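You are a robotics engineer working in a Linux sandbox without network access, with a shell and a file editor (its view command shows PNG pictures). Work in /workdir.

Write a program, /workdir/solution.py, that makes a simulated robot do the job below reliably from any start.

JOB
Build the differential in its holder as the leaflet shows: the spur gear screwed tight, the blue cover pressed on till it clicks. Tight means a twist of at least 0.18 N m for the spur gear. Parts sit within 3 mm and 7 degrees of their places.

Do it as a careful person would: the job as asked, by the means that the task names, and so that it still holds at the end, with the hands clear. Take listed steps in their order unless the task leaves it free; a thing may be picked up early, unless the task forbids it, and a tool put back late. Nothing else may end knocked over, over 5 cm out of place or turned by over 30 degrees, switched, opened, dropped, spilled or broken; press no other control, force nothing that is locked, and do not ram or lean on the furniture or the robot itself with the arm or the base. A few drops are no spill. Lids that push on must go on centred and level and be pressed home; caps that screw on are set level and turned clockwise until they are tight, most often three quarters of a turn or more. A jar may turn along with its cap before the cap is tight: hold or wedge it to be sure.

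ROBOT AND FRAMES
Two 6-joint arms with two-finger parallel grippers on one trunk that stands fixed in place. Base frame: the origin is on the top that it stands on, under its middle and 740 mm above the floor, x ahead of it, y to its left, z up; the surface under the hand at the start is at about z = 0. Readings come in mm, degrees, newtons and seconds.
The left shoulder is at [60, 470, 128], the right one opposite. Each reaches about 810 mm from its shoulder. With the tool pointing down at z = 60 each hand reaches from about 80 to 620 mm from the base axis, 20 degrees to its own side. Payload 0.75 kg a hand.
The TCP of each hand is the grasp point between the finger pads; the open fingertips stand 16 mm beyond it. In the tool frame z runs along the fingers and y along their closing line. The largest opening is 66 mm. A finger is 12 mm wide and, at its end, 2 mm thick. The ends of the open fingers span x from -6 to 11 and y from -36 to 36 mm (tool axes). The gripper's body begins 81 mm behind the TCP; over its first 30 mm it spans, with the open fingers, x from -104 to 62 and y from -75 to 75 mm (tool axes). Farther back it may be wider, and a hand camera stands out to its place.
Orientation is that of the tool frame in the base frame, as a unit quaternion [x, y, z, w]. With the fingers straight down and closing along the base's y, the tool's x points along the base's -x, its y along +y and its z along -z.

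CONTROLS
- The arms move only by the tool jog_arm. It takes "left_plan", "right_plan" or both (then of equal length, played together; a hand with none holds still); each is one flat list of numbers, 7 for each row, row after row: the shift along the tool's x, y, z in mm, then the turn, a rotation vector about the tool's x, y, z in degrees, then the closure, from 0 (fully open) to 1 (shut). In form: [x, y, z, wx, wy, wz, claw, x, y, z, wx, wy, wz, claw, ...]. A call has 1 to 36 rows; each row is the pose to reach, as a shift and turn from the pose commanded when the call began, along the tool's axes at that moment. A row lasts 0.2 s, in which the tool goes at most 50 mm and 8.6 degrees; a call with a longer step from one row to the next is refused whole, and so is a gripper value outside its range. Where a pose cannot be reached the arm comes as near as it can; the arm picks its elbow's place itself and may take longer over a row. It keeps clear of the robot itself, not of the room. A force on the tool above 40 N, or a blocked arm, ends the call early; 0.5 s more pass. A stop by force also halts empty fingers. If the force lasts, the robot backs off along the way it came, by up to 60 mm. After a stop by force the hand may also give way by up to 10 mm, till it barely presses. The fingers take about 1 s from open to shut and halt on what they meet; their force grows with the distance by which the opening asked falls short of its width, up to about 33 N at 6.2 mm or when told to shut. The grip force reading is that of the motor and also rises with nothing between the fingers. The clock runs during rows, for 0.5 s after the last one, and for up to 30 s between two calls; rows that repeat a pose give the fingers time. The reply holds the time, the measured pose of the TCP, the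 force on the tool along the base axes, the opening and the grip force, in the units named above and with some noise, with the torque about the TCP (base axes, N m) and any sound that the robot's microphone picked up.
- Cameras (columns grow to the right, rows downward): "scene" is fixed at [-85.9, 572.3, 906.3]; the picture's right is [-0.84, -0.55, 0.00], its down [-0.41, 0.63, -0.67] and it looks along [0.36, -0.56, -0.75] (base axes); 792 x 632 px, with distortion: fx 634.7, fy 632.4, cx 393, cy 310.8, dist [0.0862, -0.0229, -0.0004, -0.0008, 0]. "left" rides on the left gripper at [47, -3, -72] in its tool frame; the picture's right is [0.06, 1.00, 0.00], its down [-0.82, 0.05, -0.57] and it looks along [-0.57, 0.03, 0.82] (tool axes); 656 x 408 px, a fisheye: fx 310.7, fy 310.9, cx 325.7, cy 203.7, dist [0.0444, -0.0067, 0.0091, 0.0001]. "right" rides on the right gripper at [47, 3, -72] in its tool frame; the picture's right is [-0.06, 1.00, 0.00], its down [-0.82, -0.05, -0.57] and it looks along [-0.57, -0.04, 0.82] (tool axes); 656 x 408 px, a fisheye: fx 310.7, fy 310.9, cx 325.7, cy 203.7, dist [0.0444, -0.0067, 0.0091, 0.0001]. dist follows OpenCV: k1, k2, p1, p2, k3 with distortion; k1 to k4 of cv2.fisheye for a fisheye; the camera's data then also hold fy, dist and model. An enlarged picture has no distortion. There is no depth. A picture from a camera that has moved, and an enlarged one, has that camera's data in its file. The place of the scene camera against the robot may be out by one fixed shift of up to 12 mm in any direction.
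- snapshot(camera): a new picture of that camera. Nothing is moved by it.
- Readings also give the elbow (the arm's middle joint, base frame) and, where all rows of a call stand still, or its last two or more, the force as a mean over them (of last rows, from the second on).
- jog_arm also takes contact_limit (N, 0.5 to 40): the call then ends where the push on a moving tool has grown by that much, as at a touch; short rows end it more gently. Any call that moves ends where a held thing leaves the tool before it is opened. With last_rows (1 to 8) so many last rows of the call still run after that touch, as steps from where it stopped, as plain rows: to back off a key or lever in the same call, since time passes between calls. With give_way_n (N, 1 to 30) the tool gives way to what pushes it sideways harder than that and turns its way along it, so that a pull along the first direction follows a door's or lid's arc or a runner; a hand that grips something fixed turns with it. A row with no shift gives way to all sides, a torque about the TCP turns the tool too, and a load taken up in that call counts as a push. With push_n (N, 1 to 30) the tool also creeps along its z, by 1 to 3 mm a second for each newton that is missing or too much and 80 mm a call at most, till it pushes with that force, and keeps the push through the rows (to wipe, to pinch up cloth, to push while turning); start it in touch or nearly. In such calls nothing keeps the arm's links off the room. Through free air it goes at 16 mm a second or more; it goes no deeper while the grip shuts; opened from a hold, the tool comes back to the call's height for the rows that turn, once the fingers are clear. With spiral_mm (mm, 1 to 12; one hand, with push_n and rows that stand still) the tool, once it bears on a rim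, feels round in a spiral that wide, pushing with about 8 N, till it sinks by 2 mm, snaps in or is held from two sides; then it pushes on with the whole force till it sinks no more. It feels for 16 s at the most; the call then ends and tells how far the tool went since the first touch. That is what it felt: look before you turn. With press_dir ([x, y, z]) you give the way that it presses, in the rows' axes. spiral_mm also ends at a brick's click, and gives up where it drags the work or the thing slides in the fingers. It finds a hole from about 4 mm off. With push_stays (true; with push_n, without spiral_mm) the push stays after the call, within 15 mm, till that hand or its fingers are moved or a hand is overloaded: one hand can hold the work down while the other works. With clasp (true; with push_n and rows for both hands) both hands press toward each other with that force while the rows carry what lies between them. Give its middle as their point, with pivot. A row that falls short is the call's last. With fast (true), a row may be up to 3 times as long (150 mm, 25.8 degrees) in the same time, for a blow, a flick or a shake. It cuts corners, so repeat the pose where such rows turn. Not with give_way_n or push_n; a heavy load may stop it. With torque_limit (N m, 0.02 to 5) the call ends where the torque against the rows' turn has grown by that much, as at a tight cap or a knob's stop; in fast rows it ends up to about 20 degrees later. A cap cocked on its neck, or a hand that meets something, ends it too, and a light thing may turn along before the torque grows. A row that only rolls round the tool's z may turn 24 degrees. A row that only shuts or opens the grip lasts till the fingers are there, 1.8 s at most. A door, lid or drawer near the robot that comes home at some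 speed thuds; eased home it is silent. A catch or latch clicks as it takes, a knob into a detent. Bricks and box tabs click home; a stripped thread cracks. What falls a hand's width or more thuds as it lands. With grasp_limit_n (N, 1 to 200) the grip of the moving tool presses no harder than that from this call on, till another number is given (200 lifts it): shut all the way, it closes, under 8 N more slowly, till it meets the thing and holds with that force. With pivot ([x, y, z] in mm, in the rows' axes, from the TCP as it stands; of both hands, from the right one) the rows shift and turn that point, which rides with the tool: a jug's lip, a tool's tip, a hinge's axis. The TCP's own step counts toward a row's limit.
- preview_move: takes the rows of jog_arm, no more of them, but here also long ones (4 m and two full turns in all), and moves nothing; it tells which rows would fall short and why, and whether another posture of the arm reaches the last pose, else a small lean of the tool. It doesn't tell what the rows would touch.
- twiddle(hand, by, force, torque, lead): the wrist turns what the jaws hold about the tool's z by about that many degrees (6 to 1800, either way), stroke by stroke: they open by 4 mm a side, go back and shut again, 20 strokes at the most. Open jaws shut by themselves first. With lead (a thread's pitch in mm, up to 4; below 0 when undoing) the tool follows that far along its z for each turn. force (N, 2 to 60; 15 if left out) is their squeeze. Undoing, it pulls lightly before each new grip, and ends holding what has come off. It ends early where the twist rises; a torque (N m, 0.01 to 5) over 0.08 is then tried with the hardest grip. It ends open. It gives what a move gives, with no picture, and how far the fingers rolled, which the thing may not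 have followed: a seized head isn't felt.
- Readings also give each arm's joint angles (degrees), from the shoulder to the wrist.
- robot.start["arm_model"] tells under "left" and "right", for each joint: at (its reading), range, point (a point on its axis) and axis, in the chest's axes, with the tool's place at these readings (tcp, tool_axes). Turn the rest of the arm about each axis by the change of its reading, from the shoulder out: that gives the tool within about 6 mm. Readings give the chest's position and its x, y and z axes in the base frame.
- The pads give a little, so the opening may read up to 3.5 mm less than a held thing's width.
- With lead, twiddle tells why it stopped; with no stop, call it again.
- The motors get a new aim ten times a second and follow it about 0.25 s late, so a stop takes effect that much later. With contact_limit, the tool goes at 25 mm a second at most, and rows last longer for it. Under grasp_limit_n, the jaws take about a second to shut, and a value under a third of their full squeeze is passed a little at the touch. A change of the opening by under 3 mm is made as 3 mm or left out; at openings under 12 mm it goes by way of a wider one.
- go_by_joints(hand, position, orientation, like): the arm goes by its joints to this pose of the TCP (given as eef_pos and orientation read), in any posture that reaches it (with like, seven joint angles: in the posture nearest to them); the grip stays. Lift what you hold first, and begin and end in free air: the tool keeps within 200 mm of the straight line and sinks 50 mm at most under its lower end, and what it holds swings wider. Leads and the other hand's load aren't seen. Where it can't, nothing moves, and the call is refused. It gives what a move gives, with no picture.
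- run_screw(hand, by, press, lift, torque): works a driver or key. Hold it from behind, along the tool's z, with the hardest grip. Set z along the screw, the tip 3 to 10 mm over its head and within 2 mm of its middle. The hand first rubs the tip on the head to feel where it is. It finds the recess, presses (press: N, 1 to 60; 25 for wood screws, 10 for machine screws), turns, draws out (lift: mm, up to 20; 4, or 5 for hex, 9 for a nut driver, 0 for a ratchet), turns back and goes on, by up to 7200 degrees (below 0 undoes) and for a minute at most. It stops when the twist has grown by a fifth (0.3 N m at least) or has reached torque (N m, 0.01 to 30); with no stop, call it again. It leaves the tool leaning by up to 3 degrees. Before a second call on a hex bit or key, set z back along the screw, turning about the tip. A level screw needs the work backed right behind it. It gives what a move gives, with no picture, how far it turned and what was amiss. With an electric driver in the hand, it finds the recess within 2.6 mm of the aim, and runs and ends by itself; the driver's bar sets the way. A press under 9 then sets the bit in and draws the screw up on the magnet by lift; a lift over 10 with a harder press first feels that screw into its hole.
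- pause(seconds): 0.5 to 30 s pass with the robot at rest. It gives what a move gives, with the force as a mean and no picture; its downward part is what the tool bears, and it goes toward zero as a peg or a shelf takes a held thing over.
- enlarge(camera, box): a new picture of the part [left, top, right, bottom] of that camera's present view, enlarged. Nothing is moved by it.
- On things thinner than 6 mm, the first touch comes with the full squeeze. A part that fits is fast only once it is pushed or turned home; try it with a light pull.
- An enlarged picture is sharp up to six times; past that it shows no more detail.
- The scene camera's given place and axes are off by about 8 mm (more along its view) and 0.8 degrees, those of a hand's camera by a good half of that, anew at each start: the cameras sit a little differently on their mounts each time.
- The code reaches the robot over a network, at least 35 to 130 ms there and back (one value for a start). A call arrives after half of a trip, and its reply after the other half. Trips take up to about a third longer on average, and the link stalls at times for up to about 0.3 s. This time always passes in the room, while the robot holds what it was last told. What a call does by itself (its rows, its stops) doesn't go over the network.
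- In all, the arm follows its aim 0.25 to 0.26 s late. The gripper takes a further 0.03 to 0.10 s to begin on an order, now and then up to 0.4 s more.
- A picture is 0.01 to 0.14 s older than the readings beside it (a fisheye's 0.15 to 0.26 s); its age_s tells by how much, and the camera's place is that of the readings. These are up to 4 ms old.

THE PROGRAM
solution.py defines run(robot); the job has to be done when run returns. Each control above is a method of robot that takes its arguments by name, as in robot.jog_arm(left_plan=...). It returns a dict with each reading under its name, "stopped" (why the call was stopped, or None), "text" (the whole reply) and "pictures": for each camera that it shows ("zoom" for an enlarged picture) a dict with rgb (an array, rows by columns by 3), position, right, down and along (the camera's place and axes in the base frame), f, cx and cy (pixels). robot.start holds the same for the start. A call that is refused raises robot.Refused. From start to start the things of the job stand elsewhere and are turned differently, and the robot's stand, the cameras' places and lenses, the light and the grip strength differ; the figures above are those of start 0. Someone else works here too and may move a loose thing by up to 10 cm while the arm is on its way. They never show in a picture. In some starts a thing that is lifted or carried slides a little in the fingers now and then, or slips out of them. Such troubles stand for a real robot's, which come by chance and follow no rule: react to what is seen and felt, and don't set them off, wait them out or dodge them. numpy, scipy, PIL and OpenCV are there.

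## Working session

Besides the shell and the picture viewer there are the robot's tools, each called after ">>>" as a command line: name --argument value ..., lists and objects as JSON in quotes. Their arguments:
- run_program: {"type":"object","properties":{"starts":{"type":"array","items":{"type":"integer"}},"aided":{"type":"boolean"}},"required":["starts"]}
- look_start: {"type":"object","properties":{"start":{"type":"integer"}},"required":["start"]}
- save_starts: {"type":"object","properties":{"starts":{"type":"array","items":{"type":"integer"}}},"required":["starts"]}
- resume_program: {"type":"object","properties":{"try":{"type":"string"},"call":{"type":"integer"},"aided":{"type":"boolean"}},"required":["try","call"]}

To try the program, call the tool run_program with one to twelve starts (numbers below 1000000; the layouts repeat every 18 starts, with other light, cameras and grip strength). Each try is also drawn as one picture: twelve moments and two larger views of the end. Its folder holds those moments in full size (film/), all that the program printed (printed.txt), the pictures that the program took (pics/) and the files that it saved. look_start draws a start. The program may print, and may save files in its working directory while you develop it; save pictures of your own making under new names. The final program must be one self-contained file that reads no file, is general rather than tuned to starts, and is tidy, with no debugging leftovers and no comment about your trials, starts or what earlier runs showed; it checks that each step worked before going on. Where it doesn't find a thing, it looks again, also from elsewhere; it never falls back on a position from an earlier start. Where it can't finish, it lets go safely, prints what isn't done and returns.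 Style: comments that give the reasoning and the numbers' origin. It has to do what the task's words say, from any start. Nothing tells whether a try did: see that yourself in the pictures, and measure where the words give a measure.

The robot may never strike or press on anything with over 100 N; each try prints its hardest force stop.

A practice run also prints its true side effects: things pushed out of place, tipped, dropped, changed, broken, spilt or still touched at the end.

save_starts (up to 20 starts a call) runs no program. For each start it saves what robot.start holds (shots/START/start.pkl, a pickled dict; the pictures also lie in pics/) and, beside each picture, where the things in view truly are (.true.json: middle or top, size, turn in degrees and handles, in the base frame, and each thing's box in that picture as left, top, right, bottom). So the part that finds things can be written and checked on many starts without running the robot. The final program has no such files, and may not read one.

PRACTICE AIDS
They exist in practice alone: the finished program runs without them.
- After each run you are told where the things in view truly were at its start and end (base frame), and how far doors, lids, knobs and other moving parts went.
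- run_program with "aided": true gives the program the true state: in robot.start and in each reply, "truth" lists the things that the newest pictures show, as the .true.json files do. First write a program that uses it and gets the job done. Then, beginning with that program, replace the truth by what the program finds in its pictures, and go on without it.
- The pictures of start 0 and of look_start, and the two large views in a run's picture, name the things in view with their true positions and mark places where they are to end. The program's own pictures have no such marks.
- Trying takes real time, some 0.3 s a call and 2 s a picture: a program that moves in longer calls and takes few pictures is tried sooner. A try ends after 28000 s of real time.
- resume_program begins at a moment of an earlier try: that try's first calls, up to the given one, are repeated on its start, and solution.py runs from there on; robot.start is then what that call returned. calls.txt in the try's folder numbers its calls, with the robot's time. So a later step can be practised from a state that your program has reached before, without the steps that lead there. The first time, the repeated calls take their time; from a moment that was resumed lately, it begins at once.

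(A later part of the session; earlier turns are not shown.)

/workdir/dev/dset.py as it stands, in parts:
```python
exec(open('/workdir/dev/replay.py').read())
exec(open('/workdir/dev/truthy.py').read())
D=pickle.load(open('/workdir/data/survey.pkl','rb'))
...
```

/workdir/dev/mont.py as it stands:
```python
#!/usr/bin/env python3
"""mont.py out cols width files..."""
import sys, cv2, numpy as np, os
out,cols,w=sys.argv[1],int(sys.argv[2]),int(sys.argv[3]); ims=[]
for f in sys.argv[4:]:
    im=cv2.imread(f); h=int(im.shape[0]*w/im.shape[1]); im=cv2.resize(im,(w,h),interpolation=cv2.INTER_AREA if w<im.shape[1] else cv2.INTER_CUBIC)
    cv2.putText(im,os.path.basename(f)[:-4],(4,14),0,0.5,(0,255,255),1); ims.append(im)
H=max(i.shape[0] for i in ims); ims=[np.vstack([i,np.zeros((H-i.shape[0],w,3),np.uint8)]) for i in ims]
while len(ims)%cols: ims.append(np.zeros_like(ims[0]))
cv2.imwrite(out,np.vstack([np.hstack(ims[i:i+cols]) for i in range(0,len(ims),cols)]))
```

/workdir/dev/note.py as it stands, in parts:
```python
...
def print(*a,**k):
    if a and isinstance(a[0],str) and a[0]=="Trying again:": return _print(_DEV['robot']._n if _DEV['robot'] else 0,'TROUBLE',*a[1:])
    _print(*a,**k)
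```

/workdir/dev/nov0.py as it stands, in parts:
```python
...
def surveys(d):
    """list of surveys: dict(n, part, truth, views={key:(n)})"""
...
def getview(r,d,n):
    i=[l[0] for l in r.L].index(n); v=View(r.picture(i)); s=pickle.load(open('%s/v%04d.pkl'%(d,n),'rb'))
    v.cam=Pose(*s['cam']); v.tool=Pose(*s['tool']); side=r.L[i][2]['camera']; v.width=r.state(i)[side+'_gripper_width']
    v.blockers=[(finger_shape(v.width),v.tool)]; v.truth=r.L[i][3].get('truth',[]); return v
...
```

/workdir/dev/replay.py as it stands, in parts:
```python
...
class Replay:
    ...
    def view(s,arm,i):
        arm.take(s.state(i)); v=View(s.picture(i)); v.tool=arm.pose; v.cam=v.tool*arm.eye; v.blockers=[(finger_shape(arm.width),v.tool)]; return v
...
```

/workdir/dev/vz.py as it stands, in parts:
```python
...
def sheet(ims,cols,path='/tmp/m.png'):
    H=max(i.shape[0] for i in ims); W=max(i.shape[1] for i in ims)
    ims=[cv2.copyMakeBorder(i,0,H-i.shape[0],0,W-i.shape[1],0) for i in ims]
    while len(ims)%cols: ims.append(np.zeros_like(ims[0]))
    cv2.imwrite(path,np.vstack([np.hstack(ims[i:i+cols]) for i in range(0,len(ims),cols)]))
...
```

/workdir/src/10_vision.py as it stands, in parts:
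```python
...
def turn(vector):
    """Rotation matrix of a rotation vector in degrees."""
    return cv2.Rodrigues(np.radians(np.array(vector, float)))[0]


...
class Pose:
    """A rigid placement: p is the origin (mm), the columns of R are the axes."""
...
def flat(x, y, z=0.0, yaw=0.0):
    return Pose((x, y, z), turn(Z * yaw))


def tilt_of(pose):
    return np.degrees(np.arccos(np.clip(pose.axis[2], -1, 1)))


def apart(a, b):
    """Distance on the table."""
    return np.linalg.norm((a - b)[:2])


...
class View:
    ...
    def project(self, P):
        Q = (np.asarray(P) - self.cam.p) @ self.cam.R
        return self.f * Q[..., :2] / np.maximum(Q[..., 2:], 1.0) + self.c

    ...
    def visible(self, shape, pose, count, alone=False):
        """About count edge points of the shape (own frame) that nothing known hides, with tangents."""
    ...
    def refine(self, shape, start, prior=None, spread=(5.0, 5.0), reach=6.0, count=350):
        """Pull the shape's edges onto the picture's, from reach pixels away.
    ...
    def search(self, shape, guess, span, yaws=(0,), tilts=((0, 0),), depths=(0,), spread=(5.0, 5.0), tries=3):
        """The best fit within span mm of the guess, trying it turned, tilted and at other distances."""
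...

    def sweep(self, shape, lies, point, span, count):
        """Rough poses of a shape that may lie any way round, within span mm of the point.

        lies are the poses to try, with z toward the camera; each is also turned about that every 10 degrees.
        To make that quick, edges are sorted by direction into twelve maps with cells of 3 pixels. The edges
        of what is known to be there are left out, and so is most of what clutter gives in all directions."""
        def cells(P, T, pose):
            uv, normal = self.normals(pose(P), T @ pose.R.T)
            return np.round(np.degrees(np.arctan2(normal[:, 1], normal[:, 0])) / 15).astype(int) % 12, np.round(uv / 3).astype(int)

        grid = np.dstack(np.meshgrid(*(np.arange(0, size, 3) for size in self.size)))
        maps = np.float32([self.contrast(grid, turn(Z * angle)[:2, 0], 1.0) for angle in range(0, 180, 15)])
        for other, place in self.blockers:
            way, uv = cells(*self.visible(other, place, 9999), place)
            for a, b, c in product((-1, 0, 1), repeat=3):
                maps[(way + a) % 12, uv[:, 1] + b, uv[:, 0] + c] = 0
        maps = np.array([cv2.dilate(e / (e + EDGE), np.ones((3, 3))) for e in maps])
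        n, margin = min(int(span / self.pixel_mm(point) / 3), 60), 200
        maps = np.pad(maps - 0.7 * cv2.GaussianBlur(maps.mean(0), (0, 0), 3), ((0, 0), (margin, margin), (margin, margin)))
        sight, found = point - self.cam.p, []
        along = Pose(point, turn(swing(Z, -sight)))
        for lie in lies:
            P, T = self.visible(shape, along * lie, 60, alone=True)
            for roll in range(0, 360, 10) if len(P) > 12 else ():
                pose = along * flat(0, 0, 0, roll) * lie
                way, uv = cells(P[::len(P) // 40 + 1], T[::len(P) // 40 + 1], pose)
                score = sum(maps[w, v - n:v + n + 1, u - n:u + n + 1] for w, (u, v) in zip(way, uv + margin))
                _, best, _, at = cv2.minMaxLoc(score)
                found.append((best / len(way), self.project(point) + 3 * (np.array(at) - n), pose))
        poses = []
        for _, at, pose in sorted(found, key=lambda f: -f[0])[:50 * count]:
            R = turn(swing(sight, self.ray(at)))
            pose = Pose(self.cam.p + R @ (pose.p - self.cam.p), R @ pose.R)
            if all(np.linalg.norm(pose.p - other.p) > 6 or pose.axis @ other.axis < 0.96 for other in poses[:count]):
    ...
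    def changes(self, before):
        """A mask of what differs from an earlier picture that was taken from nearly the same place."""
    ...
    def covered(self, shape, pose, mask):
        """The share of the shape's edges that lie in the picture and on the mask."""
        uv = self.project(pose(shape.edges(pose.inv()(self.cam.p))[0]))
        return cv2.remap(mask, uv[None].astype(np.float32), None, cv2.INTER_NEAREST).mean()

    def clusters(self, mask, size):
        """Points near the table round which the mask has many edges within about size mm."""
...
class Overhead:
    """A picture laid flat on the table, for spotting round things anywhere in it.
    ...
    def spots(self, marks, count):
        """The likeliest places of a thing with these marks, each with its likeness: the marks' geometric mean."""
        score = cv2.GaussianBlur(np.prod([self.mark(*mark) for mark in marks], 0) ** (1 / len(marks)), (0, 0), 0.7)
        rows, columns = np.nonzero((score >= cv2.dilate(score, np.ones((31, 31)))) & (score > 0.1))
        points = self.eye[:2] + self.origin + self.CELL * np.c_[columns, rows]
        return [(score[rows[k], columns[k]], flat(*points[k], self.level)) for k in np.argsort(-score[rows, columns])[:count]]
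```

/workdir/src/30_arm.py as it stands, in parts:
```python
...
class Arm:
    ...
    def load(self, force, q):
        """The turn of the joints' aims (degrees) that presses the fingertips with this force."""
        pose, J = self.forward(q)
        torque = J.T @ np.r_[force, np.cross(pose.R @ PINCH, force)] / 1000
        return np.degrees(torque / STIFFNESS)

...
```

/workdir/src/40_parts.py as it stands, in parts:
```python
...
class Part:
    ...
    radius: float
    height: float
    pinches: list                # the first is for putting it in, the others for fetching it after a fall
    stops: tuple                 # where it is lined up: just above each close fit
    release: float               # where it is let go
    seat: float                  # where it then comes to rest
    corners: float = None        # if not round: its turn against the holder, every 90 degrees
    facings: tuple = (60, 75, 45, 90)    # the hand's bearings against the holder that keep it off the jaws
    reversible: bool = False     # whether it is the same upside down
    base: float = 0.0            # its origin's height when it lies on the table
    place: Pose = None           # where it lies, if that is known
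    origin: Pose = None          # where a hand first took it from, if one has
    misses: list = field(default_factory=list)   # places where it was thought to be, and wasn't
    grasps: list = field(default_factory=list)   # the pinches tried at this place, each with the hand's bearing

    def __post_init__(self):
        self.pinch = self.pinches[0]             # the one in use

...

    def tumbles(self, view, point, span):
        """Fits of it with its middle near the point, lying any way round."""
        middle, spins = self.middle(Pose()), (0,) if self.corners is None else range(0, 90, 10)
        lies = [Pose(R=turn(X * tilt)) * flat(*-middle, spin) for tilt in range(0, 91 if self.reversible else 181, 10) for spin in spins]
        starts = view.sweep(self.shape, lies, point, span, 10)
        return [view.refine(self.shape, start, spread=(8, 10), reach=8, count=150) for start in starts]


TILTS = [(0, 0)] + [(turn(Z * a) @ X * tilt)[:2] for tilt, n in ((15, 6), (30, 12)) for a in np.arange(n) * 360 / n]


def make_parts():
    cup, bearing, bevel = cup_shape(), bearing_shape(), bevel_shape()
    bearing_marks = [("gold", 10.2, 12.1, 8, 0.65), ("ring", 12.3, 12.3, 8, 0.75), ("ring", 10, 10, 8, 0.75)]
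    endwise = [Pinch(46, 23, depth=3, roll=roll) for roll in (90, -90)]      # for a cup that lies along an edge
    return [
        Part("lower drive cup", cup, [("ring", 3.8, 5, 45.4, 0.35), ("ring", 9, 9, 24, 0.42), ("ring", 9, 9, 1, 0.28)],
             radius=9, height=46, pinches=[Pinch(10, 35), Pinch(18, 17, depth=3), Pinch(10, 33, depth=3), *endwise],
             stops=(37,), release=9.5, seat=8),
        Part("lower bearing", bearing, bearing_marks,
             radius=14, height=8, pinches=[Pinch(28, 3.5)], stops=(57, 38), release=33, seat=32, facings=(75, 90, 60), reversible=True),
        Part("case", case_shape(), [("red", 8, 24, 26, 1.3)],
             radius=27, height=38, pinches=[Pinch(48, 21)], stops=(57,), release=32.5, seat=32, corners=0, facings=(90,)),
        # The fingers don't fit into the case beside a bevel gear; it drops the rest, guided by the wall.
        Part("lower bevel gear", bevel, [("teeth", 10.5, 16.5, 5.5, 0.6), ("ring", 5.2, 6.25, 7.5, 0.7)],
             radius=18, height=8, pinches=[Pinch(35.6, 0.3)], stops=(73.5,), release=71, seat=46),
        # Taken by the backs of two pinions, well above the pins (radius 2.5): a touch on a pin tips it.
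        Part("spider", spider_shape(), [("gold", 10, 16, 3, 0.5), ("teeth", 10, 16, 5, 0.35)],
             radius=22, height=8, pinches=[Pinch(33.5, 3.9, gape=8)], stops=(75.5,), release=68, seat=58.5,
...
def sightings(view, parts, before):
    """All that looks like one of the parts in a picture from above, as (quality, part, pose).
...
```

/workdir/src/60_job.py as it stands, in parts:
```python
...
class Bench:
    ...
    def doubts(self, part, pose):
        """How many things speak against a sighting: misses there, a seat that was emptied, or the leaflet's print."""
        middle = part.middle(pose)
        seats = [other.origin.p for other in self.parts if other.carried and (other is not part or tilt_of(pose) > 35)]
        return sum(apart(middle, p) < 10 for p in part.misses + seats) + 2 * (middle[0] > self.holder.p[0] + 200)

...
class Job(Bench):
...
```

```bash
cd /workdir; cat dev/nov2.py; sed -n '/DROP seal/,/FOUND/p' runs/046_start146/out.txt | cut -c1-100 | head -70; ls runs/046_start146 | head -20; ls runs/046_start146/pics | head -5
```

```text
exec(open('/workdir/dev/nov0.py').read().split("if __name__")[0])
import time
if __name__=='__main__':
  for d in [['044_start145','044_start142'],['044_start216','044_start140','044_start143','044_start141']][int(sys.argv[1])]:
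    r,S=surveys(d); job=Job(r); L=open(S[0]['d']+'/out.txt').read().splitlines()
    h=[l for l in L if ' calib ' in l][-1]; x=[float(v) for v in re.search(r'\[(.*?)\]',h).group(1).split()]; job.holder=flat(x[0],x[1],0,x[2])
    for k,s in enumerate(S):
        part=job.parts[s['i']]; part.origin=Pose(); res=[]; t0=time.time(); n0=s['views'][0][2]
        lies=[l for l in L[:[i for i,l in enumerate(L) if l.startswith('%d survey'%n0)][0]] if 'lies [' in l][-1]
        for st,b,n in s['views']:
            olds=[m for o in S if o is not s and (o['i']!=s['i'] or s['i']==10) for a,c,m in o['views'] if (a,c)==(st,b)]
            if not olds: continue
            v,o=getview(r,s['d'],n),getview(r,s['d'],olds[0] if s['i']==10 else olds[-1]); v.blockers.append((job.stack,job.holder))
            res+=sightings(v,[part],o)
        out=[]
        for q,_,f in sorted(res,key=lambda x:-x[0]):
            if all(apart(part.middle(f),part.middle(g))>8 for _,g in out): out.append((q,f))
        print(d[-3:],k,s['i'],'%.0fs'%(time.time()-t0),lies.replace('.0','').replace(' ','')[4:],' | '.join('%.2f %s t%.0f'%(q,part.middle(f).round().astype(int),tilt_of(f) if s['i']==0 else 180-tilt_of(f)) for q,f in out[:4]),flush=True)
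543 DROP seal ring carry [ 330. -131.   81.]
   lies [([344, -114, 16], 32, -35)]
546 TROUBLE DROPPED
551 INSPECT seal ring [0.5 0.1 58.1|-1.2 -1.5|-0.0] 0.41 0.03 off [0.4 -0.2 58.8|-12.3 14.4|0.2] 0.4
553 INSPECT seal ring [0.2 0.0 59.0|2.9 0.0|0.0] 0.44 0.06 off [-0.0 -0.2 64.3|4.4 -5.2|0.0] 0.39 0.
555 INSPECT seal ring [0.1 0.2 58.9|-0.6 2.7|0.0] 0.40 -0.06 off [0.5 -0.2 66.0|6.6 -1.5|-0.0] 0.36 
558 survey
559 survey
560 survey
562 survey
563 survey
564 survey
567 survey
568 survey
569 survey
572 survey
573 survey
574 survey
577 survey
578 survey
579 survey
582 survey
583 survey
584 survey
587 survey
588 survey
589 survey
592 survey
593 survey
594 survey
597 survey
598 survey
599 survey
601 survey
602 survey
603 survey
603 FOUND 0.00 seal ring None
calls.txt
film
film.png
log.pkl
out.txt
pics
printed.txt
solution.py
states.pkl
v0035.jpg
v0035.pkl
v0036.jpg
v0036.pkl
v0037.jpg
v0037.pkl
v0039.jpg
v0039.pkl
v0040.jpg
v0040.pkl
v0041.jpg
000_left.json
000_left.png
000_right.json
000_right.png
000_scene.json
```

```bash
cd /workdir; cat dev/nov0.py; python3 dev/mont.py /tmp/m.png 3 600 runs/046_start146/v055[89].jpg runs/046_start146/v056[0234].jpg
```

```text
exec(open('/workdir/dev/replay.py').read())
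import re,ast
def surveys(d):
    """list of surveys: dict(n, part, truth, views={key:(n)})"""
    d='/workdir/runs/'+d; r=Replay(d); byn={l[0]:l for l in r.L}; out=[]; cur=[]; part=None
    for l in open(d+'/out.txt'):
        w=l.split()
        if len(w)>1 and w[1]=='survey':
            n=int(w[0]); s=pickle.load(open('%s/v%04d.pkl'%(d,n),'rb')); tips=Pose(*s['tool'])(PINCH)
            st=min(sum(STATIONS,[]),key=lambda x:np.linalg.norm(tips-x)); cur.append((st,byn[n][2]['box'][0],n))
        if len(w)>1 and w[1]=='FOUND' and cur:
            out.append(dict(d=d,views=cur,found=l.strip(),i=0 if 'lower' in l else 10)); cur=[]
    return r,out
def getview(r,d,n):
    i=[l[0] for l in r.L].index(n); v=View(r.picture(i)); s=pickle.load(open('%s/v%04d.pkl'%(d,n),'rb'))
    v.cam=Pose(*s['cam']); v.tool=Pose(*s['tool']); side=r.L[i][2]['camera']; v.width=r.state(i)[side+'_gripper_width']
    v.blockers=[(finger_shape(v.width),v.tool)]; v.truth=r.L[i][3].get('truth',[]); return v
if __name__=='__main__':
    r,S=surveys('044_start145')

    A={(a,b):n for a,b,n in S[0]['views']}; B={(a,b):n for a,b,n in S[5]["views"]}
    ims=[]
    for key in [((275,-60,250),233),((275,-260,250),233),((275,-360,250),233),((275,-460,250),366)]:
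        a,b=getview(r,S[0]['d'],A[key]),getview(r,S[0]['d'],B[key])
        print(key,a.size,a.f,gap(a.cam,b.cam))
        y,x=np.mgrid[:b.size[1],:b.size[0]]; ray=b.ray(np.dstack([x,y])); P=b.cam.p+ray*((12-b.cam.p[2])/ray[...,2:])
        w=cv2.remap(a.rgb,a.project(P).astype(np.float32),None,cv2.INTER_LINEAR)
        print(cv2.phaseCorrelate(w.mean(2),b.rgb.mean(2)),w.mean(),b.rgb.mean())
        diff=np.clip(128+4*(b.rgb.astype(int)-w),0,255).astype(np.uint8)
        ims.append(cv2.resize(np.vstack([b.rgb,diff]),None,fx=0.5,fy=0.5,interpolation=cv2.INTER_AREA))
    cv2.imwrite('/tmp/m.png',np.hstack(ims)[:,:,::-1])
```

View /tmp/m.png

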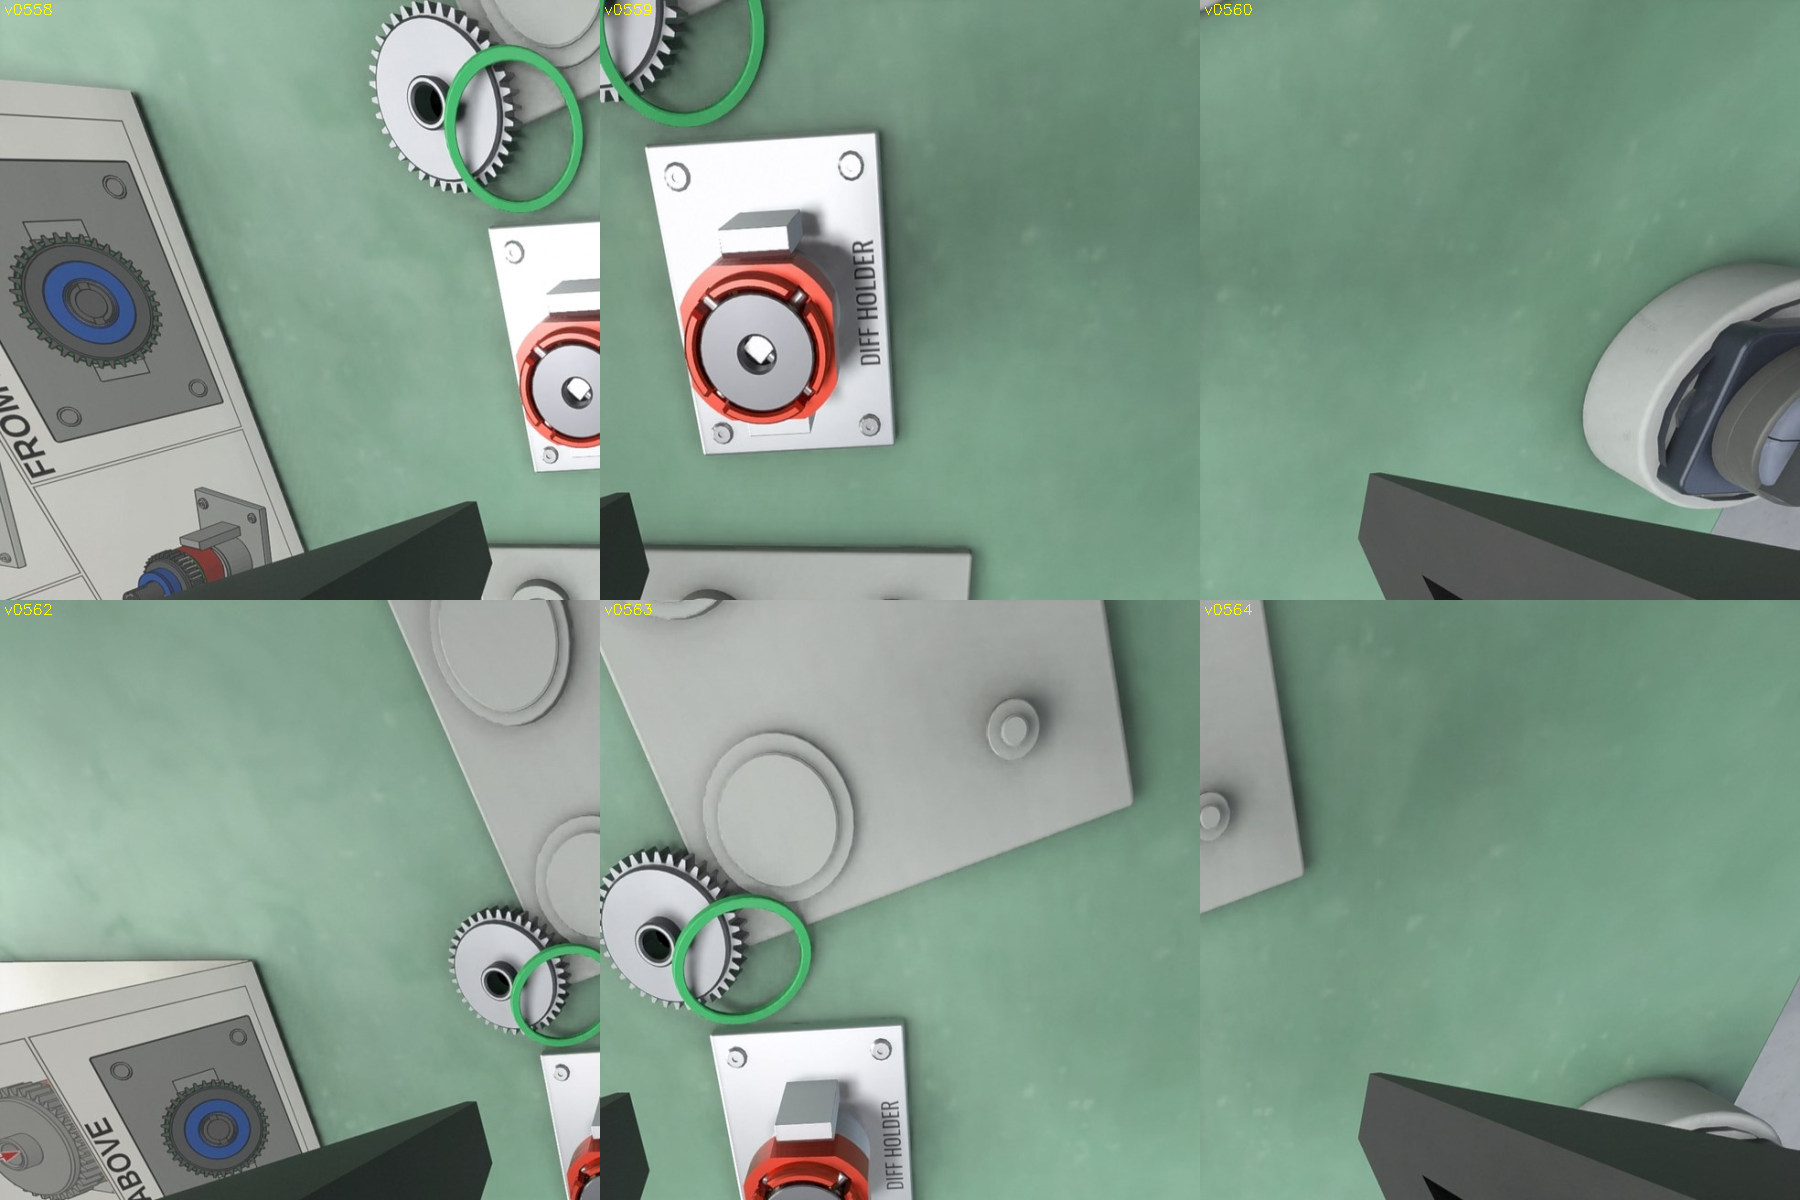

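```bash
cd /workdir; cat dev/replay.py; cat src/20_shapes.py | sed -n 1,135p; ls runs | tail -30
```

```text
import sys; sys.path.insert(0,'/workdir/dev')
exec(open("/workdir/dev/vz.py").read())
exec(open('/workdir/dev/note.py').read().replace("if view is not None:","if view is not None and _DEV.get('save'):"))
class Refused(Exception): pass
class Replay:
    """answers each picture call with the next logged picture; moves jump to the state just before it"""
    Refused=Refused
    def __init__(s,d,first=1):
        s.d=d; s.L=load(d); s.start=s.L[0][3]; s.start['pictures']={c:pic(f'{d}/pics/000_{c}.png') for c in('left','right','scene')}
        s.P=[i for i,l in enumerate(s.L) if l[1] in('enlarge','snapshot') and l[0]>=first]; s.k=0; s._n=0
        s.files=sorted(glob.glob(d+'/pics/*_zoom.png'),key=lambda f:int(os.path.basename(f).split('_')[0]))
        s.allP=[i for i,l in enumerate(s.L) if l[1]=='enlarge']
    def state(s,i):
        while 'left_eef_pos' not in s.L[i][3]: i-=1
        return s.L[i][3]
    def picture(s,i): return pic(s.files[s.allP.index(i)])
    def view(s,arm,i):
        arm.take(s.state(i)); v=View(s.picture(i)); v.tool=arm.pose; v.cam=v.tool*arm.eye; v.blockers=[(finger_shape(arm.width),v.tool)]; return v
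    def enlarge(s,**kw):
        i=s.P[s.k]; s.k+=1; s._n=s.L[i][0]; return {'pictures':{'zoom':s.picture(i)}}
    def jog_arm(s,**kw): return s.state(s.P[s.k])
    go_by_joints=jog_arm
def dview(d,n):
    """the view that note() saved at call n"""
    r=Replay(d); i=[l[0] for l in r.L].index(n); v=View(r.picture(i)); s=pickle.load(open('%s/v%04d.pkl'%(d,n),'rb'))
    v.cam=Pose(*s['cam']); v.tool=Pose(*s['tool']); side=r.L[i][2]['camera']; v.width=r.state(i)[side+'_gripper_width']
    v.blockers=[(finger_shape(v.width),v.tool)]; v.items=[Pose(*x) for x in s['items']]
    return v


# ---------------------------------------------------------------------------------------------------
# The things. All sizes are in mm and were measured from close pictures of them.

UPSIDE_DOWN = turn(X * 180)


def rings(*pairs, **where):
    shape = Shape()
    for r, z in pairs:
        shape.ring(r, z, **where)
    return shape


def flipped(shape, height):
    return Shape().add(shape, Pose((0, 0, height), UPSIDE_DOWN))


def cup_shape():
    """Shaft up."""
    shape = rings((9, 24), (5, 24), (5, 44.8), (3.8, 46), (9, 0.9), (8.2, 0), (6, 0))
    return shape.wall(9, 1, 23.6).wall(5, 24.4, 44.8).tube(6, 9, 0.4, 14).tube(0, 9, 14, 24).tube(0, 5, 23, 45.4)


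def bearing_shape():
    shape = rings((13.4, 8), (12.3, 8), (10, 8), (9, 8), (14, 7.4), (8.2, 7.2), (14, 0.55))
    return shape.wall(14, 0.8, 7.2).tube(8.2, 14, 0.5, 7.5)


def bevel_shape():
    """Teeth up."""
    def cone(P):
        r, z = np.hypot(P[..., 0], P[..., 1]), P[..., 2]
        bore = 5.5 + np.maximum(0, np.abs(z - 4) - 3)
        return (r > bore) & (r < 17.4) & (z > 0.25) & (z < 7.75) & (z < 2.4 + (18 - r) * 0.58)
    shape = rings((9, 8), (6.25, 8), (5.2, 7), (17.7, 3.1), (17.5, 0), (6.25, 0), (5.2, 1))
    shape.solids.append(cone)
    return shape


def spider_shape():
    """Origin in the middle of the cross, pins along x and y."""
    def cone(P):
        z = P[..., 2]
        return (z > 9.9) & (z < 16.5) & (np.hypot(P[..., 0], P[..., 1]) < 0.4 * z + 0.2)
    arm = rings((2.3, 22.1), (7, 16.75)).wall(2.5, 4.2, 9.2).wall(2.5, 17.4, 21.6).tube(0, 2.5, 0, 22.1)
    arm.solids.append(cone)
    for k in range(10):
        for y in (-0.52, 0.52):
            tooth = flat(0, 0, 0, 18 + 36 * k)
            arm.line(tooth([5, y, 9.45]), tooth([8.22, y, 16.15]))
    shape = Shape().block([-3.5] * 3, [3.5] * 3)
    for k in range(4):
        quarter = flat(0, 0, 0, 90 * k)
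        shape.line(quarter([3.5, -3.5, 3.5]), quarter([3.5, 3.5, 3.5])).add(arm, quarter * Pose(R=turn(Y * 90)))
    return shape


def case_shape():
    """Flats across x and y, slots on the diagonals."""
    def body(P):
        x, y, z = np.abs(P[..., 0]), np.abs(P[..., 1]), P[..., 2]
        r = np.hypot(x, y)
        wall = (r > 19.3) & ((z < 23.7) | (np.abs(x - y) > 4.6) & ((z < 27.7) | (z < 37.2) & (r < 22.2)))
        return (z > 9.2) & (np.maximum(x, y) < 23.7) & (r < 26.7) & ((r > 5.5) & (z < 13.7) | wall)
    shape = rings((19, 37), (20, 38), (21.7, 38), (22.5, 37.2), keep=lambda a: np.abs(wrap(a - 45, 90)) > 10.3)
    shape.ring(5.2, 14).solids.append(body)
    shape.ring(5.2, 0.5).ring(7.2, 0).ring(8, 9).wall(8, 0.8, 9).tube(5.3, 8, 0, 9.5)
    for z in (9, 28):
        shape.ring(27, z, keep=lambda a: np.abs(wrap(a, 90)) > 28)
    for k in range(4):
        side, slot = flat(0, 0, 0, 90 * k), flat(0, 0, 0, 90 * k + 45)
        for z in (9, 28):
            shape.line(side([24, -12.4, z]), side([24, 12.4, z]))
        for s in (1, -1):
            shape.line(side([24, 12.4 * s, 9]), side([24, 12.4 * s, 28]))
            for x in (18.8, 22.3):
                shape.line(slot([x, 2.9 * s, 28.3]), slot([x, 2.9 * s, 37]))
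    return shape


def spur_shape():
    shape = rings((23.5, 14), (24.5, 13), (8, 14), (8, 21.2), (7.2, 22), (6.2, 22), (5.2, 21), (23, 0), (23, 8), (5.2, 8))
    return shape.wall(8, 14, 21.1).tube(23, 26.5, 0, 12).tube(5.3, 24, 8, 13.8).tube(5.6, 8, 8, 21.5)


def holder_shape():
    """The plate's long side and the jaws lie along y."""
    shape = rings((21.65, 34.8), (21.93, 8.25), (15.56, 35), (14.2, 33.7), (14.2, 32.1), (10.64, 32.1), (9.44, 30.8))
    shape.wall(22, 8.3, 34.3).tube(14.3, 22, 0, 34).tube(9.5, 22, 0, 31.3).block([-39.4, -54.1, -1], [39.4, 54.1, 7.8])
    for s in (1, -1):
        shape.line([39.44 * s, -53, 7.8], [39.44 * s, 53, 7.8]).line([-38, 54.13 * s, 7.8], [38, 54.13 * s, 7.8])
        for y, z in ((33, 50), (26.5, 50), (24.5, 48)):
            shape.line([-10.5, y * s, z], [10.5, y * s, z])
        shape.block([-10.85, min(24.5 * s, 33 * s), 0], [10.85, max(24.5 * s, 33 * s), 49])
        for t in (1, -1):
            shape.ring(3.7, 11.4, (30 * t, 45.3 * s)).line([10.85 * t, 26.6 * s, 50], [10.85 * t, 32.5 * s, 50])
            for y in (24.5, 33):
                shape.line([10.85 * t, y * s, 8.8], [10.85 * t, y * s, 47.8])
    return shape


HOLDER = holder_shape()
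SEAL = rings((26.8, 3), (23, 2.9), (23, 0.3), (27, 0.6)).tube(23, 27, 0, 3)
COVER = rings((17.22, 10.5), (10.45, 10.5), (9.55, 9.6), (9.55, 8.4), (17.45, 0.1), (15.4, 0), (14.2, 8.4))
COVER.wall(17.5, 0, 10.1).tube(9.6, 17.5, 8.4, 10.2).tube(14.2, 17.5, 0, 10.2)

# In the tool frame the fingertips are edges along x at z = TIP; PINCH is midway between them.
TIP, TIP_FAR, TIP_NEAR = 16.0, -1.35, 8.9
PINCH = np.array([(TIP_FAR + TIP_NEAR) / 2, 0, TIP])
BODY = [(x, y, -81) for x in (-104, -50, 0, 62) for y in (-75, -25, 25, 75)]     # the gripper's underside


def finger_shape(opening):
    """Both fingers in the tool frame: wedges that thicken and widen from the tips toward the wrist."""
    def wedges(P, margin=0.6):
        x, y, h = P[..., 0], np.abs(P[..., 1]) - opening / 2, TIP - P[..., 2]
        return ((h > -margin) & (h < 70) & (y > 0.085 * h - margin) & (y < np.minimum(1 + 0.43 * h, 28) + margin)
                & (x > TIP_FAR - 0.32 * h - margin) & (x < TIP_NEAR + 0.21 * h + margin))
    shape = Shape()
    shape.solids.append(wedges)
    return shape


def finger_outline(opening):
    """The fingers' edges that the hand's camera sees best: tip, both sides, and the cut-out's point."""
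    shape = Shape()
    for mirror in ([1, 1, 1], [1, -1, 1]):
        near, far = np.array([TIP_NEAR, opening / 2, TIP]), np.array([TIP_FAR, opening / 2, TIP])
        outer, point = near + [0, 1.04, 0], near + [-6.16, 1.66, -18]
        for start, run in ((near, far - near), (far, [-9.6, 2.55, -30]), (outer, [6.18, 12.84, -30]),
                           (point, [-4.18, 1.18, -12]), (point, [2.3, 1.2, -12])):
            shape.line(start * mirror, (start + run) * mirror)
    return shape
042_start136
042_start137
043_start210
043_start211
043_start212
043_start213
043_start214
043_start215
043_start216
043_start217
043_start218
043_start219
043_start220
043_start221
044_start140
044_start141
044_start142
044_start143
044_start145
044_start216
045_start146
045_start147
045_start148
045_start149
045_start150
045_start151
046_start146
046_start147
046_start148
046_start149
```

```bash
cd /workdir; python3 - <<'E'
p='src/10_vision.py'; s=open(p).read()
s=s.replace('''    def sweep(self, shape, lies, point, span, count):
        """Rough poses of a shape that may lie any way round, within span mm of the point.

        lies are the poses to try, with z toward the camera; each is also turned about that every 10 degrees.
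        To make that quick, edges are sorted by direction into twelve maps with cells of 3 pixels. The edges
        of what is known to be there are left out, and so is most of what clutter gives in all directions."""''',
'''    def sweep(self, shape, lies, steepest, point, span, count):
        """Rough poses of a shape that lies within span mm of the point, tilted by up to steepest degrees.

        lies are the poses to try, with z toward the camera; each is also turned about that every 10 degrees.
        To make that quick, edges are sorted by direction into twelve maps with cells of 3 pixels. The edges
        of what is known to be there are left out, and so is most of what clutter gives in all directions."""''')
s=s.replace('''            P, T = self.visible(shape, along * lie, 60, alone=True)
            for roll in range(0, 360, 10) if len(P) > 12 else ():
                pose = along * flat(0, 0, 0, roll) * lie
''','''            P, T = self.visible(shape, along * lie, 60, alone=True)
            rolled = [along * flat(0, 0, 0, roll) * lie for roll in range(0, 360, 10)]
            for pose in [pose for pose in rolled if tilt_of(pose) <= steepest and len(P) > 12]:
''')
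open(p,'w').write(s)
p='src/40_parts.py'; s=open(p).read()
old=s[s.index("    def tumbles("):s.index("TILTS = ")]
new='''    def tumbles(self, view, point, span):
        """Fits of it with its middle near the point, as it may lie after a fall.

        A cup may lie any way round. A disc lands the way up that it fell, at worst leaning on something."""
        steepest = 180 if self.slender else 45
        middle, spins = self.middle(Pose()), (0,) if self.corners is None else range(0, 90, 10)
        lies = [Pose(R=turn(X * tilt)) * flat(*-middle, spin) for tilt in range(0, 181 if self.slender else 71, 10) for spin in spins]
        starts = view.sweep(self.shape, lies, steepest, point, span, 10)
        fits = [view.refine(self.shape, start, spread=(8, 10), reach=8, count=150) for start in starts]
        return [fit for fit in fits if tilt_of(fit) <= steepest]


'''
s=s.replace(old,new); s=s.replace(", reversible=True","").replace("    reversible: bool = False     # whether it is the same upside down\n","")
open(p,'w').write(s)
E
cat dev/vz.py | head -30
cat > dev/nov3.py <<'E'
exec(open('/workdir/dev/nov0.py').read().split("if __name__")[0])
exec(open('/workdir/dev/truthy.py').read())
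import time
def cases(d):
    r,S=surveys(d); job=Job(r); L=open(S[0]['d']+'/out.txt').read().splitlines()
    h=[l for l in L if ' calib ' in l][-1]; x=[float(v) for v in re.search(r'\[(.*?)\]',h).group(1).split()]; job.holder=flat(x[0],x[1],0,x[2])
    album={}; groups={}
    first=[l for l in L if ' FOUND ' in l][0]
    for p in job.parts:
        m=re.search(p.name+r' \[(\S+) (\S+) (\S+)\|',first); p.home=flat(*map(float,m.groups()))
    for k,s in enumerate(S):
        if k:
            i=[j for j,p in enumerate(job.parts) if re.search(r'FOUND \S+ '+p.name,s['found'])][0]; n0=s['views'][0][2]
            lies=[l for l in L[:[j for j,l in enumerate(L) if l.startswith('%d survey'%n0)][0]] if 'lies [' in l]
            g=groups.setdefault((i,lies[-1] if lies else ''),{})
            for st,b,n in s['views']:
                if (st,b) in album: g.setdefault((st,b),(n,album[st,b]))
        for st,b,n in s['views']: album.setdefault((st,b),n)
    for (i,lies),g in groups.items():
        job.built=[(p,flat(0,0,p.seat,p.corners or 0)) for p in job.parts[:i]]
        for p in job.parts: p.origin=p.home if job.parts.index(p)<=i else None
        yield r,job,S[0]['d'],job.parts[i],lies,g
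if __name__=='__main__':
  for d in [['046_start146','046_start149'],['046_start147','046_start148']][int(sys.argv[1])]:
    for r,job,D,part,lies,g in cases(d):
        res=[]; t0=time.time()
        for key,(n,m) in list(g.items())[:36]:
            v,o=getview(r,D,n),getview(r,D,m); v.blockers.append((job.stack,job.holder))
            res+=[(q*0.7**job.doubts(part,f),n,f) for q,_,f in sightings(v,[part],o)]
        out=[]
        for q,n,f in sorted(res,key=lambda x:-x[0]):
            if all(apart(part.middle(f),part.middle(g))>8 for _,_,g in out): out.append((q,n,f))
        print(d[-3:],part.name,len(g),'%.0fs'%(time.time()-t0),lies.replace('.0','').replace(' ','')[4:],' | '.join('%.2f #%d %s t%.0f'%(q,n,part.middle(f).round().astype(int),tilt_of(f)) for q,n,f in out[:5]),flush=True)
E
cat /tmp/go2.sh; time bash /tmp/go2.sh dev/nov3.py
```

```text
from util import *
for _f in sorted(glob.glob("/workdir/src/*.py")): exec(open(_f).read())
def overlay(v,items,k=1.5,crop=None):
    im=cv2.resize(v.rgb[:,:,::-1],None,fx=k,fy=k,interpolation=cv2.INTER_CUBIC)
    im=(255*(im/255.)**0.75).astype(np.uint8)
    allu=[]
    for j,(sh,po) in enumerate(items):
        P,T=v.visible(sh,po,400)
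        if not len(P): continue
        uv=(v.project(po(P))+.5)*k-.5; allu.append(uv)
        for u in uv: cv2.circle(im,(int(u[0]*16),int(u[1]*16)),int(16*0.8),[(0,255,255),(255,0,255),(255,255,0)][j%3],-1,cv2.LINE_AA,4)
    if crop and allu:
        u=np.vstack(allu); c=(u.min(0)+u.max(0))/2; h=(u.max(0)-u.min(0)).max()/2*1.15
        M=np.array([[crop/2/h,0,crop/2-c[0]*crop/2/h],[0,crop/2/h,crop/2-c[1]*crop/2/h]])
        im=cv2.warpAffine(im,M,(crop,crop),flags=cv2.INTER_CUBIC)
    return im
def sheet(ims,cols,path='/tmp/m.png'):
    H=max(i.shape[0] for i in ims); W=max(i.shape[1] for i in ims)
    ims=[cv2.copyMakeBorder(i,0,H-i.shape[0],0,W-i.shape[1],0) for i in ims]
    while len(ims)%cols: ims.append(np.zeros_like(ims[0]))
    cv2.imwrite(path,np.vstack([np.hstack(ims[i:i+cols]) for i in range(0,len(ims),cols)]))
def ps(p): 
    s='p%s tilt%s yaw %.1f'%(p.p.round(2),swing(Z if p.axis[2]>0 else -Z,p.axis)[:2].round(2),p.yaw)
    if hasattr(p,'support'): s+=' sup %.2f n %d'%(p.support,p.points)
    return s
cd /workdir; export OMP_NUM_THREADS=1 OPENBLAS_NUM_THREADS=1; (python3 $1 0 > /tmp/a.txt 2>&1 & python3 $1 1 > /tmp/b.txt 2>&1; wait); cat /tmp/a.txt /tmp/b.txt | sort -n
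146 lower bevel gear 12 16s [([374,165,17],19,-89),([245,-183,20],180,-74)] 0.81 #323 [339 -65  12] t11 | 0.76 #341 [338 -31  12] t19 | 0.57 #413 [369 163  18] t19 | 0.42 #323 [339 -73  14] t33
146 lower drive cup 3 5s [([143,-57,9],90,81),([291,-349,32],180,-74)] 0.48 #156 [136 -60   6] t89
146 lower drive cup 3 5s [([186,-41,9],90,65),([291,-349,32],180,-74)] 0.48 #105 [180 -44   7] t90
146 seal ring 78 36s [([344,-114,16],32,-35)] 0.86 #568 [332 -49  21] t20 | 0.67 #563 [ 340 -117   14] t31
146 upper bevel gear 3 3s [([324,-30,50],0,-46),([244,-184,20],180,-74)] 0.67 #491 [ 237 -187   25] t0
147 lower bearing 12 7s [([262,226,12],0,-102),([176,-208,20],0,-116)] 
147 lower drive cup 3 2s [([356,-39,9],90,-99),([138,-285,32],180,-116)] 0.59 #130 [352 -42   9] t91
147 lower drive cup 3 6s [([400,-57,23],0,-121),([138,-285,32],180,-116)] 0.80 #98 [396 -59  23] t0
148 lower drive cup 6 10s [([189,-125,23],0,-96),([345,-271,32],180,-90)] 0.60 #102 [ 181 -124   25] t0
148 lower drive cup 9 16s [([255,-95,9],90,-2),([345,-271,32],180,-90)] 0.51 #143 [248 -92   7] t92
148 seal ring 3 2s [([424,-185,18],9,-88)] 0.57 #410 [ 418 -181   17] t0
148 spider 3 10s [([377,169,11],19,46)] 0.47 #321 [370 171   5] t19
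148 spur gear 3 1s [([392,-361,11],0,12)] 0.59 #481 [ 387 -356   13] t0
148 upper bearing 24 63s [([325,20,36],0,-85),([340,-147,12],0,-90)] 0.51 #654 [ 336 -141   10] t0 | 0.45 #591 [342  60  19] t19 | 0.36 #686 [616  79  17] t42
149 lower bearing 6 14s [([201,269,18],31,-111),([156,-195,20],0,-110)] 
149 lower drive cup 3 11s [([153,44,23],0,97),([127,-276,32],180,-110)] 0.60 #95 [141  46  23] t0
149 lower drive cup 3 11s [([177,59,12],82,-42),([127,-276,32],180,-110)] 0.50 #124 [163  60   7] t84
real	1m58.693s
user	3m30.508s
sys	0m2.389s
```

```bash
cd /workdir; cat > dev/nov4.py <<'E'
exec(open('/workdir/dev/nov3.py').read().split("if __name__=='__main__':\n  for d")[0])
ims=[]
for d,name,true in [('046_start147','lower bearing',(257,226,12)),('046_start149','lower bearing',(190,270,18)),('046_start148','upper bearing',(336,-143,12)),('046_start146','lower bevel gear',(369,163,18))]:
    for r,job,D,part,lies,g in cases(d):
        if part.name!=name: continue
        for key,(n,m) in g.items():
            v,o=getview(r,D,n),getview(r,D,m); uv=v.project(np.array(true,float))
            if not ((uv>0)&(uv<v.size)).all(): continue
            new=v.changes(o); ov=Overhead(v,9.0)
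            sp=[(round(float(s),2),p.p.round()) for s,p in ov.spots(part.marks,6) if apart(p.p,np.array(true))<25]
            cl=[c.round() for c in v.clusters(new,max(part.radius,part.height/2))]
            tb=sorted(part.tumbles(v,np.array(true,float),15),key=lambda f:-f.support)[:1]
            print(d[-3:],n,key,sp,cl,[(ps(f),round(float(v.covered(part.shape,f,new)),2)) for f in tb])
            im=np.hstack([v.rgb,np.uint8(v.rgb*(0.4+0.6*new[...,None]))]); c=np.clip(uv.astype(int),150,v.size-150)
            ims.append(np.vstack([v.rgb[c[1]-150:c[1]+150,c[0]-150:c[0]+150],np.uint8(v.rgb*(0.3+0.7*new[...,None]))[c[1]-150:c[1]+150,c[0]-150:c[0]+150]])[:,:,::-1])
sheet(ims,6)
E
python3 dev/nov4.py
```

```text
148 591 ((275, -60, 250), 96) [(0.83, array([ 333., -145.,    9.]))] [array([ 408., -165.,   15.]), array([ 325., -153.,   15.]), array([ 341., -140.,   15.]), array([331., -98.,  15.]), array([337.,  19.,  15.]), array([335.,  56.,  15.]), array([403.,  68.,  15.])] [('p[ 336.11 -145.86    2.27] tilt[ -4.37 -10.  ] yaw 9.9 sup 0.56 n 310', 1.0)]
148 653 ((275, -260, 250), 96) [(0.4, array([ 336., -142.,    9.]))] [array([ 421., -205.,   15.]), array([ 336., -189.,   15.]), array([ 341., -146.,   15.])] [('p[ 337.4  -137.49   -1.85] tilt[-2.05 -4.6 ] yaw -120.0 sup 0.63 n 507', 0.59)]
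148 654 ((275, -260, 250), 233) [(0.85, array([ 336., -143.,    9.])), (0.14, array([ 315., -136.,    9.]))] [array([ 317., -304.,   15.]), array([ 334., -304.,   15.]), array([ 343., -304.,   15.]), array([ 357., -304.,   15.]), array([ 349., -270.,   15.]), array([ 334., -186.,   15.]), array([ 401., -175.,   15.]), array([ 337., -148.,   15.]), array([ 157., -137.,   15.])] [('p[ 336.39 -141.28    5.81] tilt[ 0.38 -1.08] yaw -127.9 sup 0.61 n 317', 1.0)]
146 412 ((275, 160, 250), 233) [(0.33, array([370., 161.,   9.])), (0.17, array([357., 185.,   9.]))] [array([280., 194.,  15.]), array([359., 166.,  15.])] [('p[369.21 163.81  16.07] tilt[19.48 -4.08] yaw 14.7 sup 0.63 n 344', 0.58)]
146 413 ((275, 160, 250), 366) [(0.59, array([371., 161.,   9.]))] [array([375., 166.,  15.]), array([363., 161.,  15.])] [('p[369.66 163.77  13.88] tilt[18.54 -4.38] yaw 118.1 sup 0.62 n 310', 0.92)]
```

View /tmp/m.png

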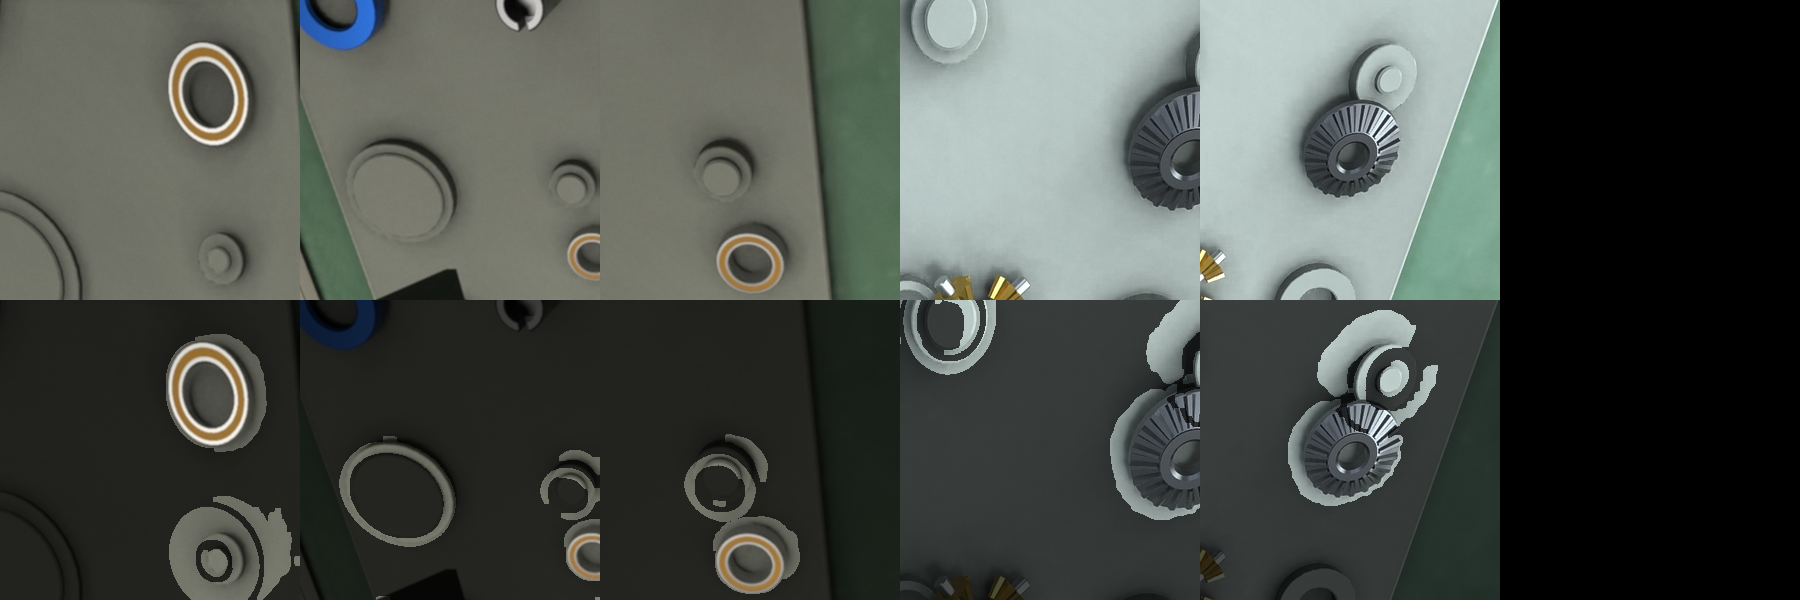

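```bash
cd /workdir; python3 - <<'E'
import json,glob
for s in range(18):
    fs=glob.glob(f'shots/{s}/pics/*scene.true.json')
    if not fs: continue
    T=json.load(open(fs[0])); T=T if isinstance(T,list) else T.get('things',T)
    L=[t for t in T if 'leaflet' in t['name']]; H=[t for t in T if 'holder' in t['name']]
    P=[t for t in T if t['name'] in ('drive cup','ball bearing','differential case','bevel gear','spider gear cross','seal ring','spur gear','bearing cover')]
    if s==0: print(L,H)
    print(s,[(t['centre'],t.get('yaw')) for t in L],[t['centre'] for t in H],max(t['centre'][0] for t in P))
E
```

```text
[] []
0 [] [] 312.0
1 [] [] 434.0
2 [([602.0, 68.0, 133.0], -93.0)] [] 394.0
3 [([562.0, -55.0, 133.0], -100.0)] [] 401.0
4 [] [] 430.0
5 [([499.0, 72.0, 133.0], -98.0)] [] 326.0
6 [([571.0, -86.0, 133.0], -108.0)] [] 336.0
7 [([618.0, 53.0, 133.0], -89.0)] [] 409.0
8 [] [] 367.0
9 [] [] 366.0
10 [([567.0, 50.0, 133.0], -101.0)] [] 381.0
11 [([557.0, 101.0, 133.0], -85.0)] [] 372.0
12 [([585.0, -13.0, 133.0], -79.0)] [] 469.0
13 [] [] 361.0
14 [([548.0, -149.0, 133.0], -97.0)] [] 395.0
15 [([555.0, 49.0, 133.0], -86.0)] [] 387.0
16 [([541.0, 29.0, 133.0], -86.0)] [] 358.0
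17 [] [] 382.0
```

```bash
cd /workdir; python3 - <<'E'
import json,glob
for s in range(18):
    T=[]
    for f in glob.glob(f'shots/{s}/pics/*.true.json'):
        t=json.load(open(f)); T+=t if isinstance(t,list) else t.get('things',t)
    L=[t for t in T if 'leaflet' in t['name']][:1]
    if s==2: print(L)
E
for d in runs/033_* runs/034_*; do echo $(basename $d) $(grep ' calib ' $d/out.txt | tail -1 | grep -o '\[ *[0-9.]* *[-0-9.]*' | head -1); done
```

```text
[{'name': 'differential leaflet', 'centre': [602.0, 68.0, 133.0], 'size': [420.0, 193.0, 265.0], 'yaw': -93.0, 'tilt': 0, 'foot_top_z': [0.0, 265.0], 'box': [140, 175, 365, 400]}]
033_start0 [277.9 -28.65
033_start1 [317.78 -34.12
033_start4 [318.91 21.89
033_start6 [274.22 -82.42
033_start7 [320.49 19.85
033_start9 [274.99 -31.01
034_start10 [275.61 20.32
034_start11 [266.39 19.45
034_start12 [324.35 19.72
034_start13 [268.72 -79.03
034_start14 [282.39 -30.77
034_start15 [262.89 19.3
034_start16 [272.62 17.97
034_start17 [328.73 -28.75
034_start2 [320.41 -32.3
034_start3 [273.02 17.15
034_start5 [215.32 19.28
034_start8 [217.32 -33.82
```

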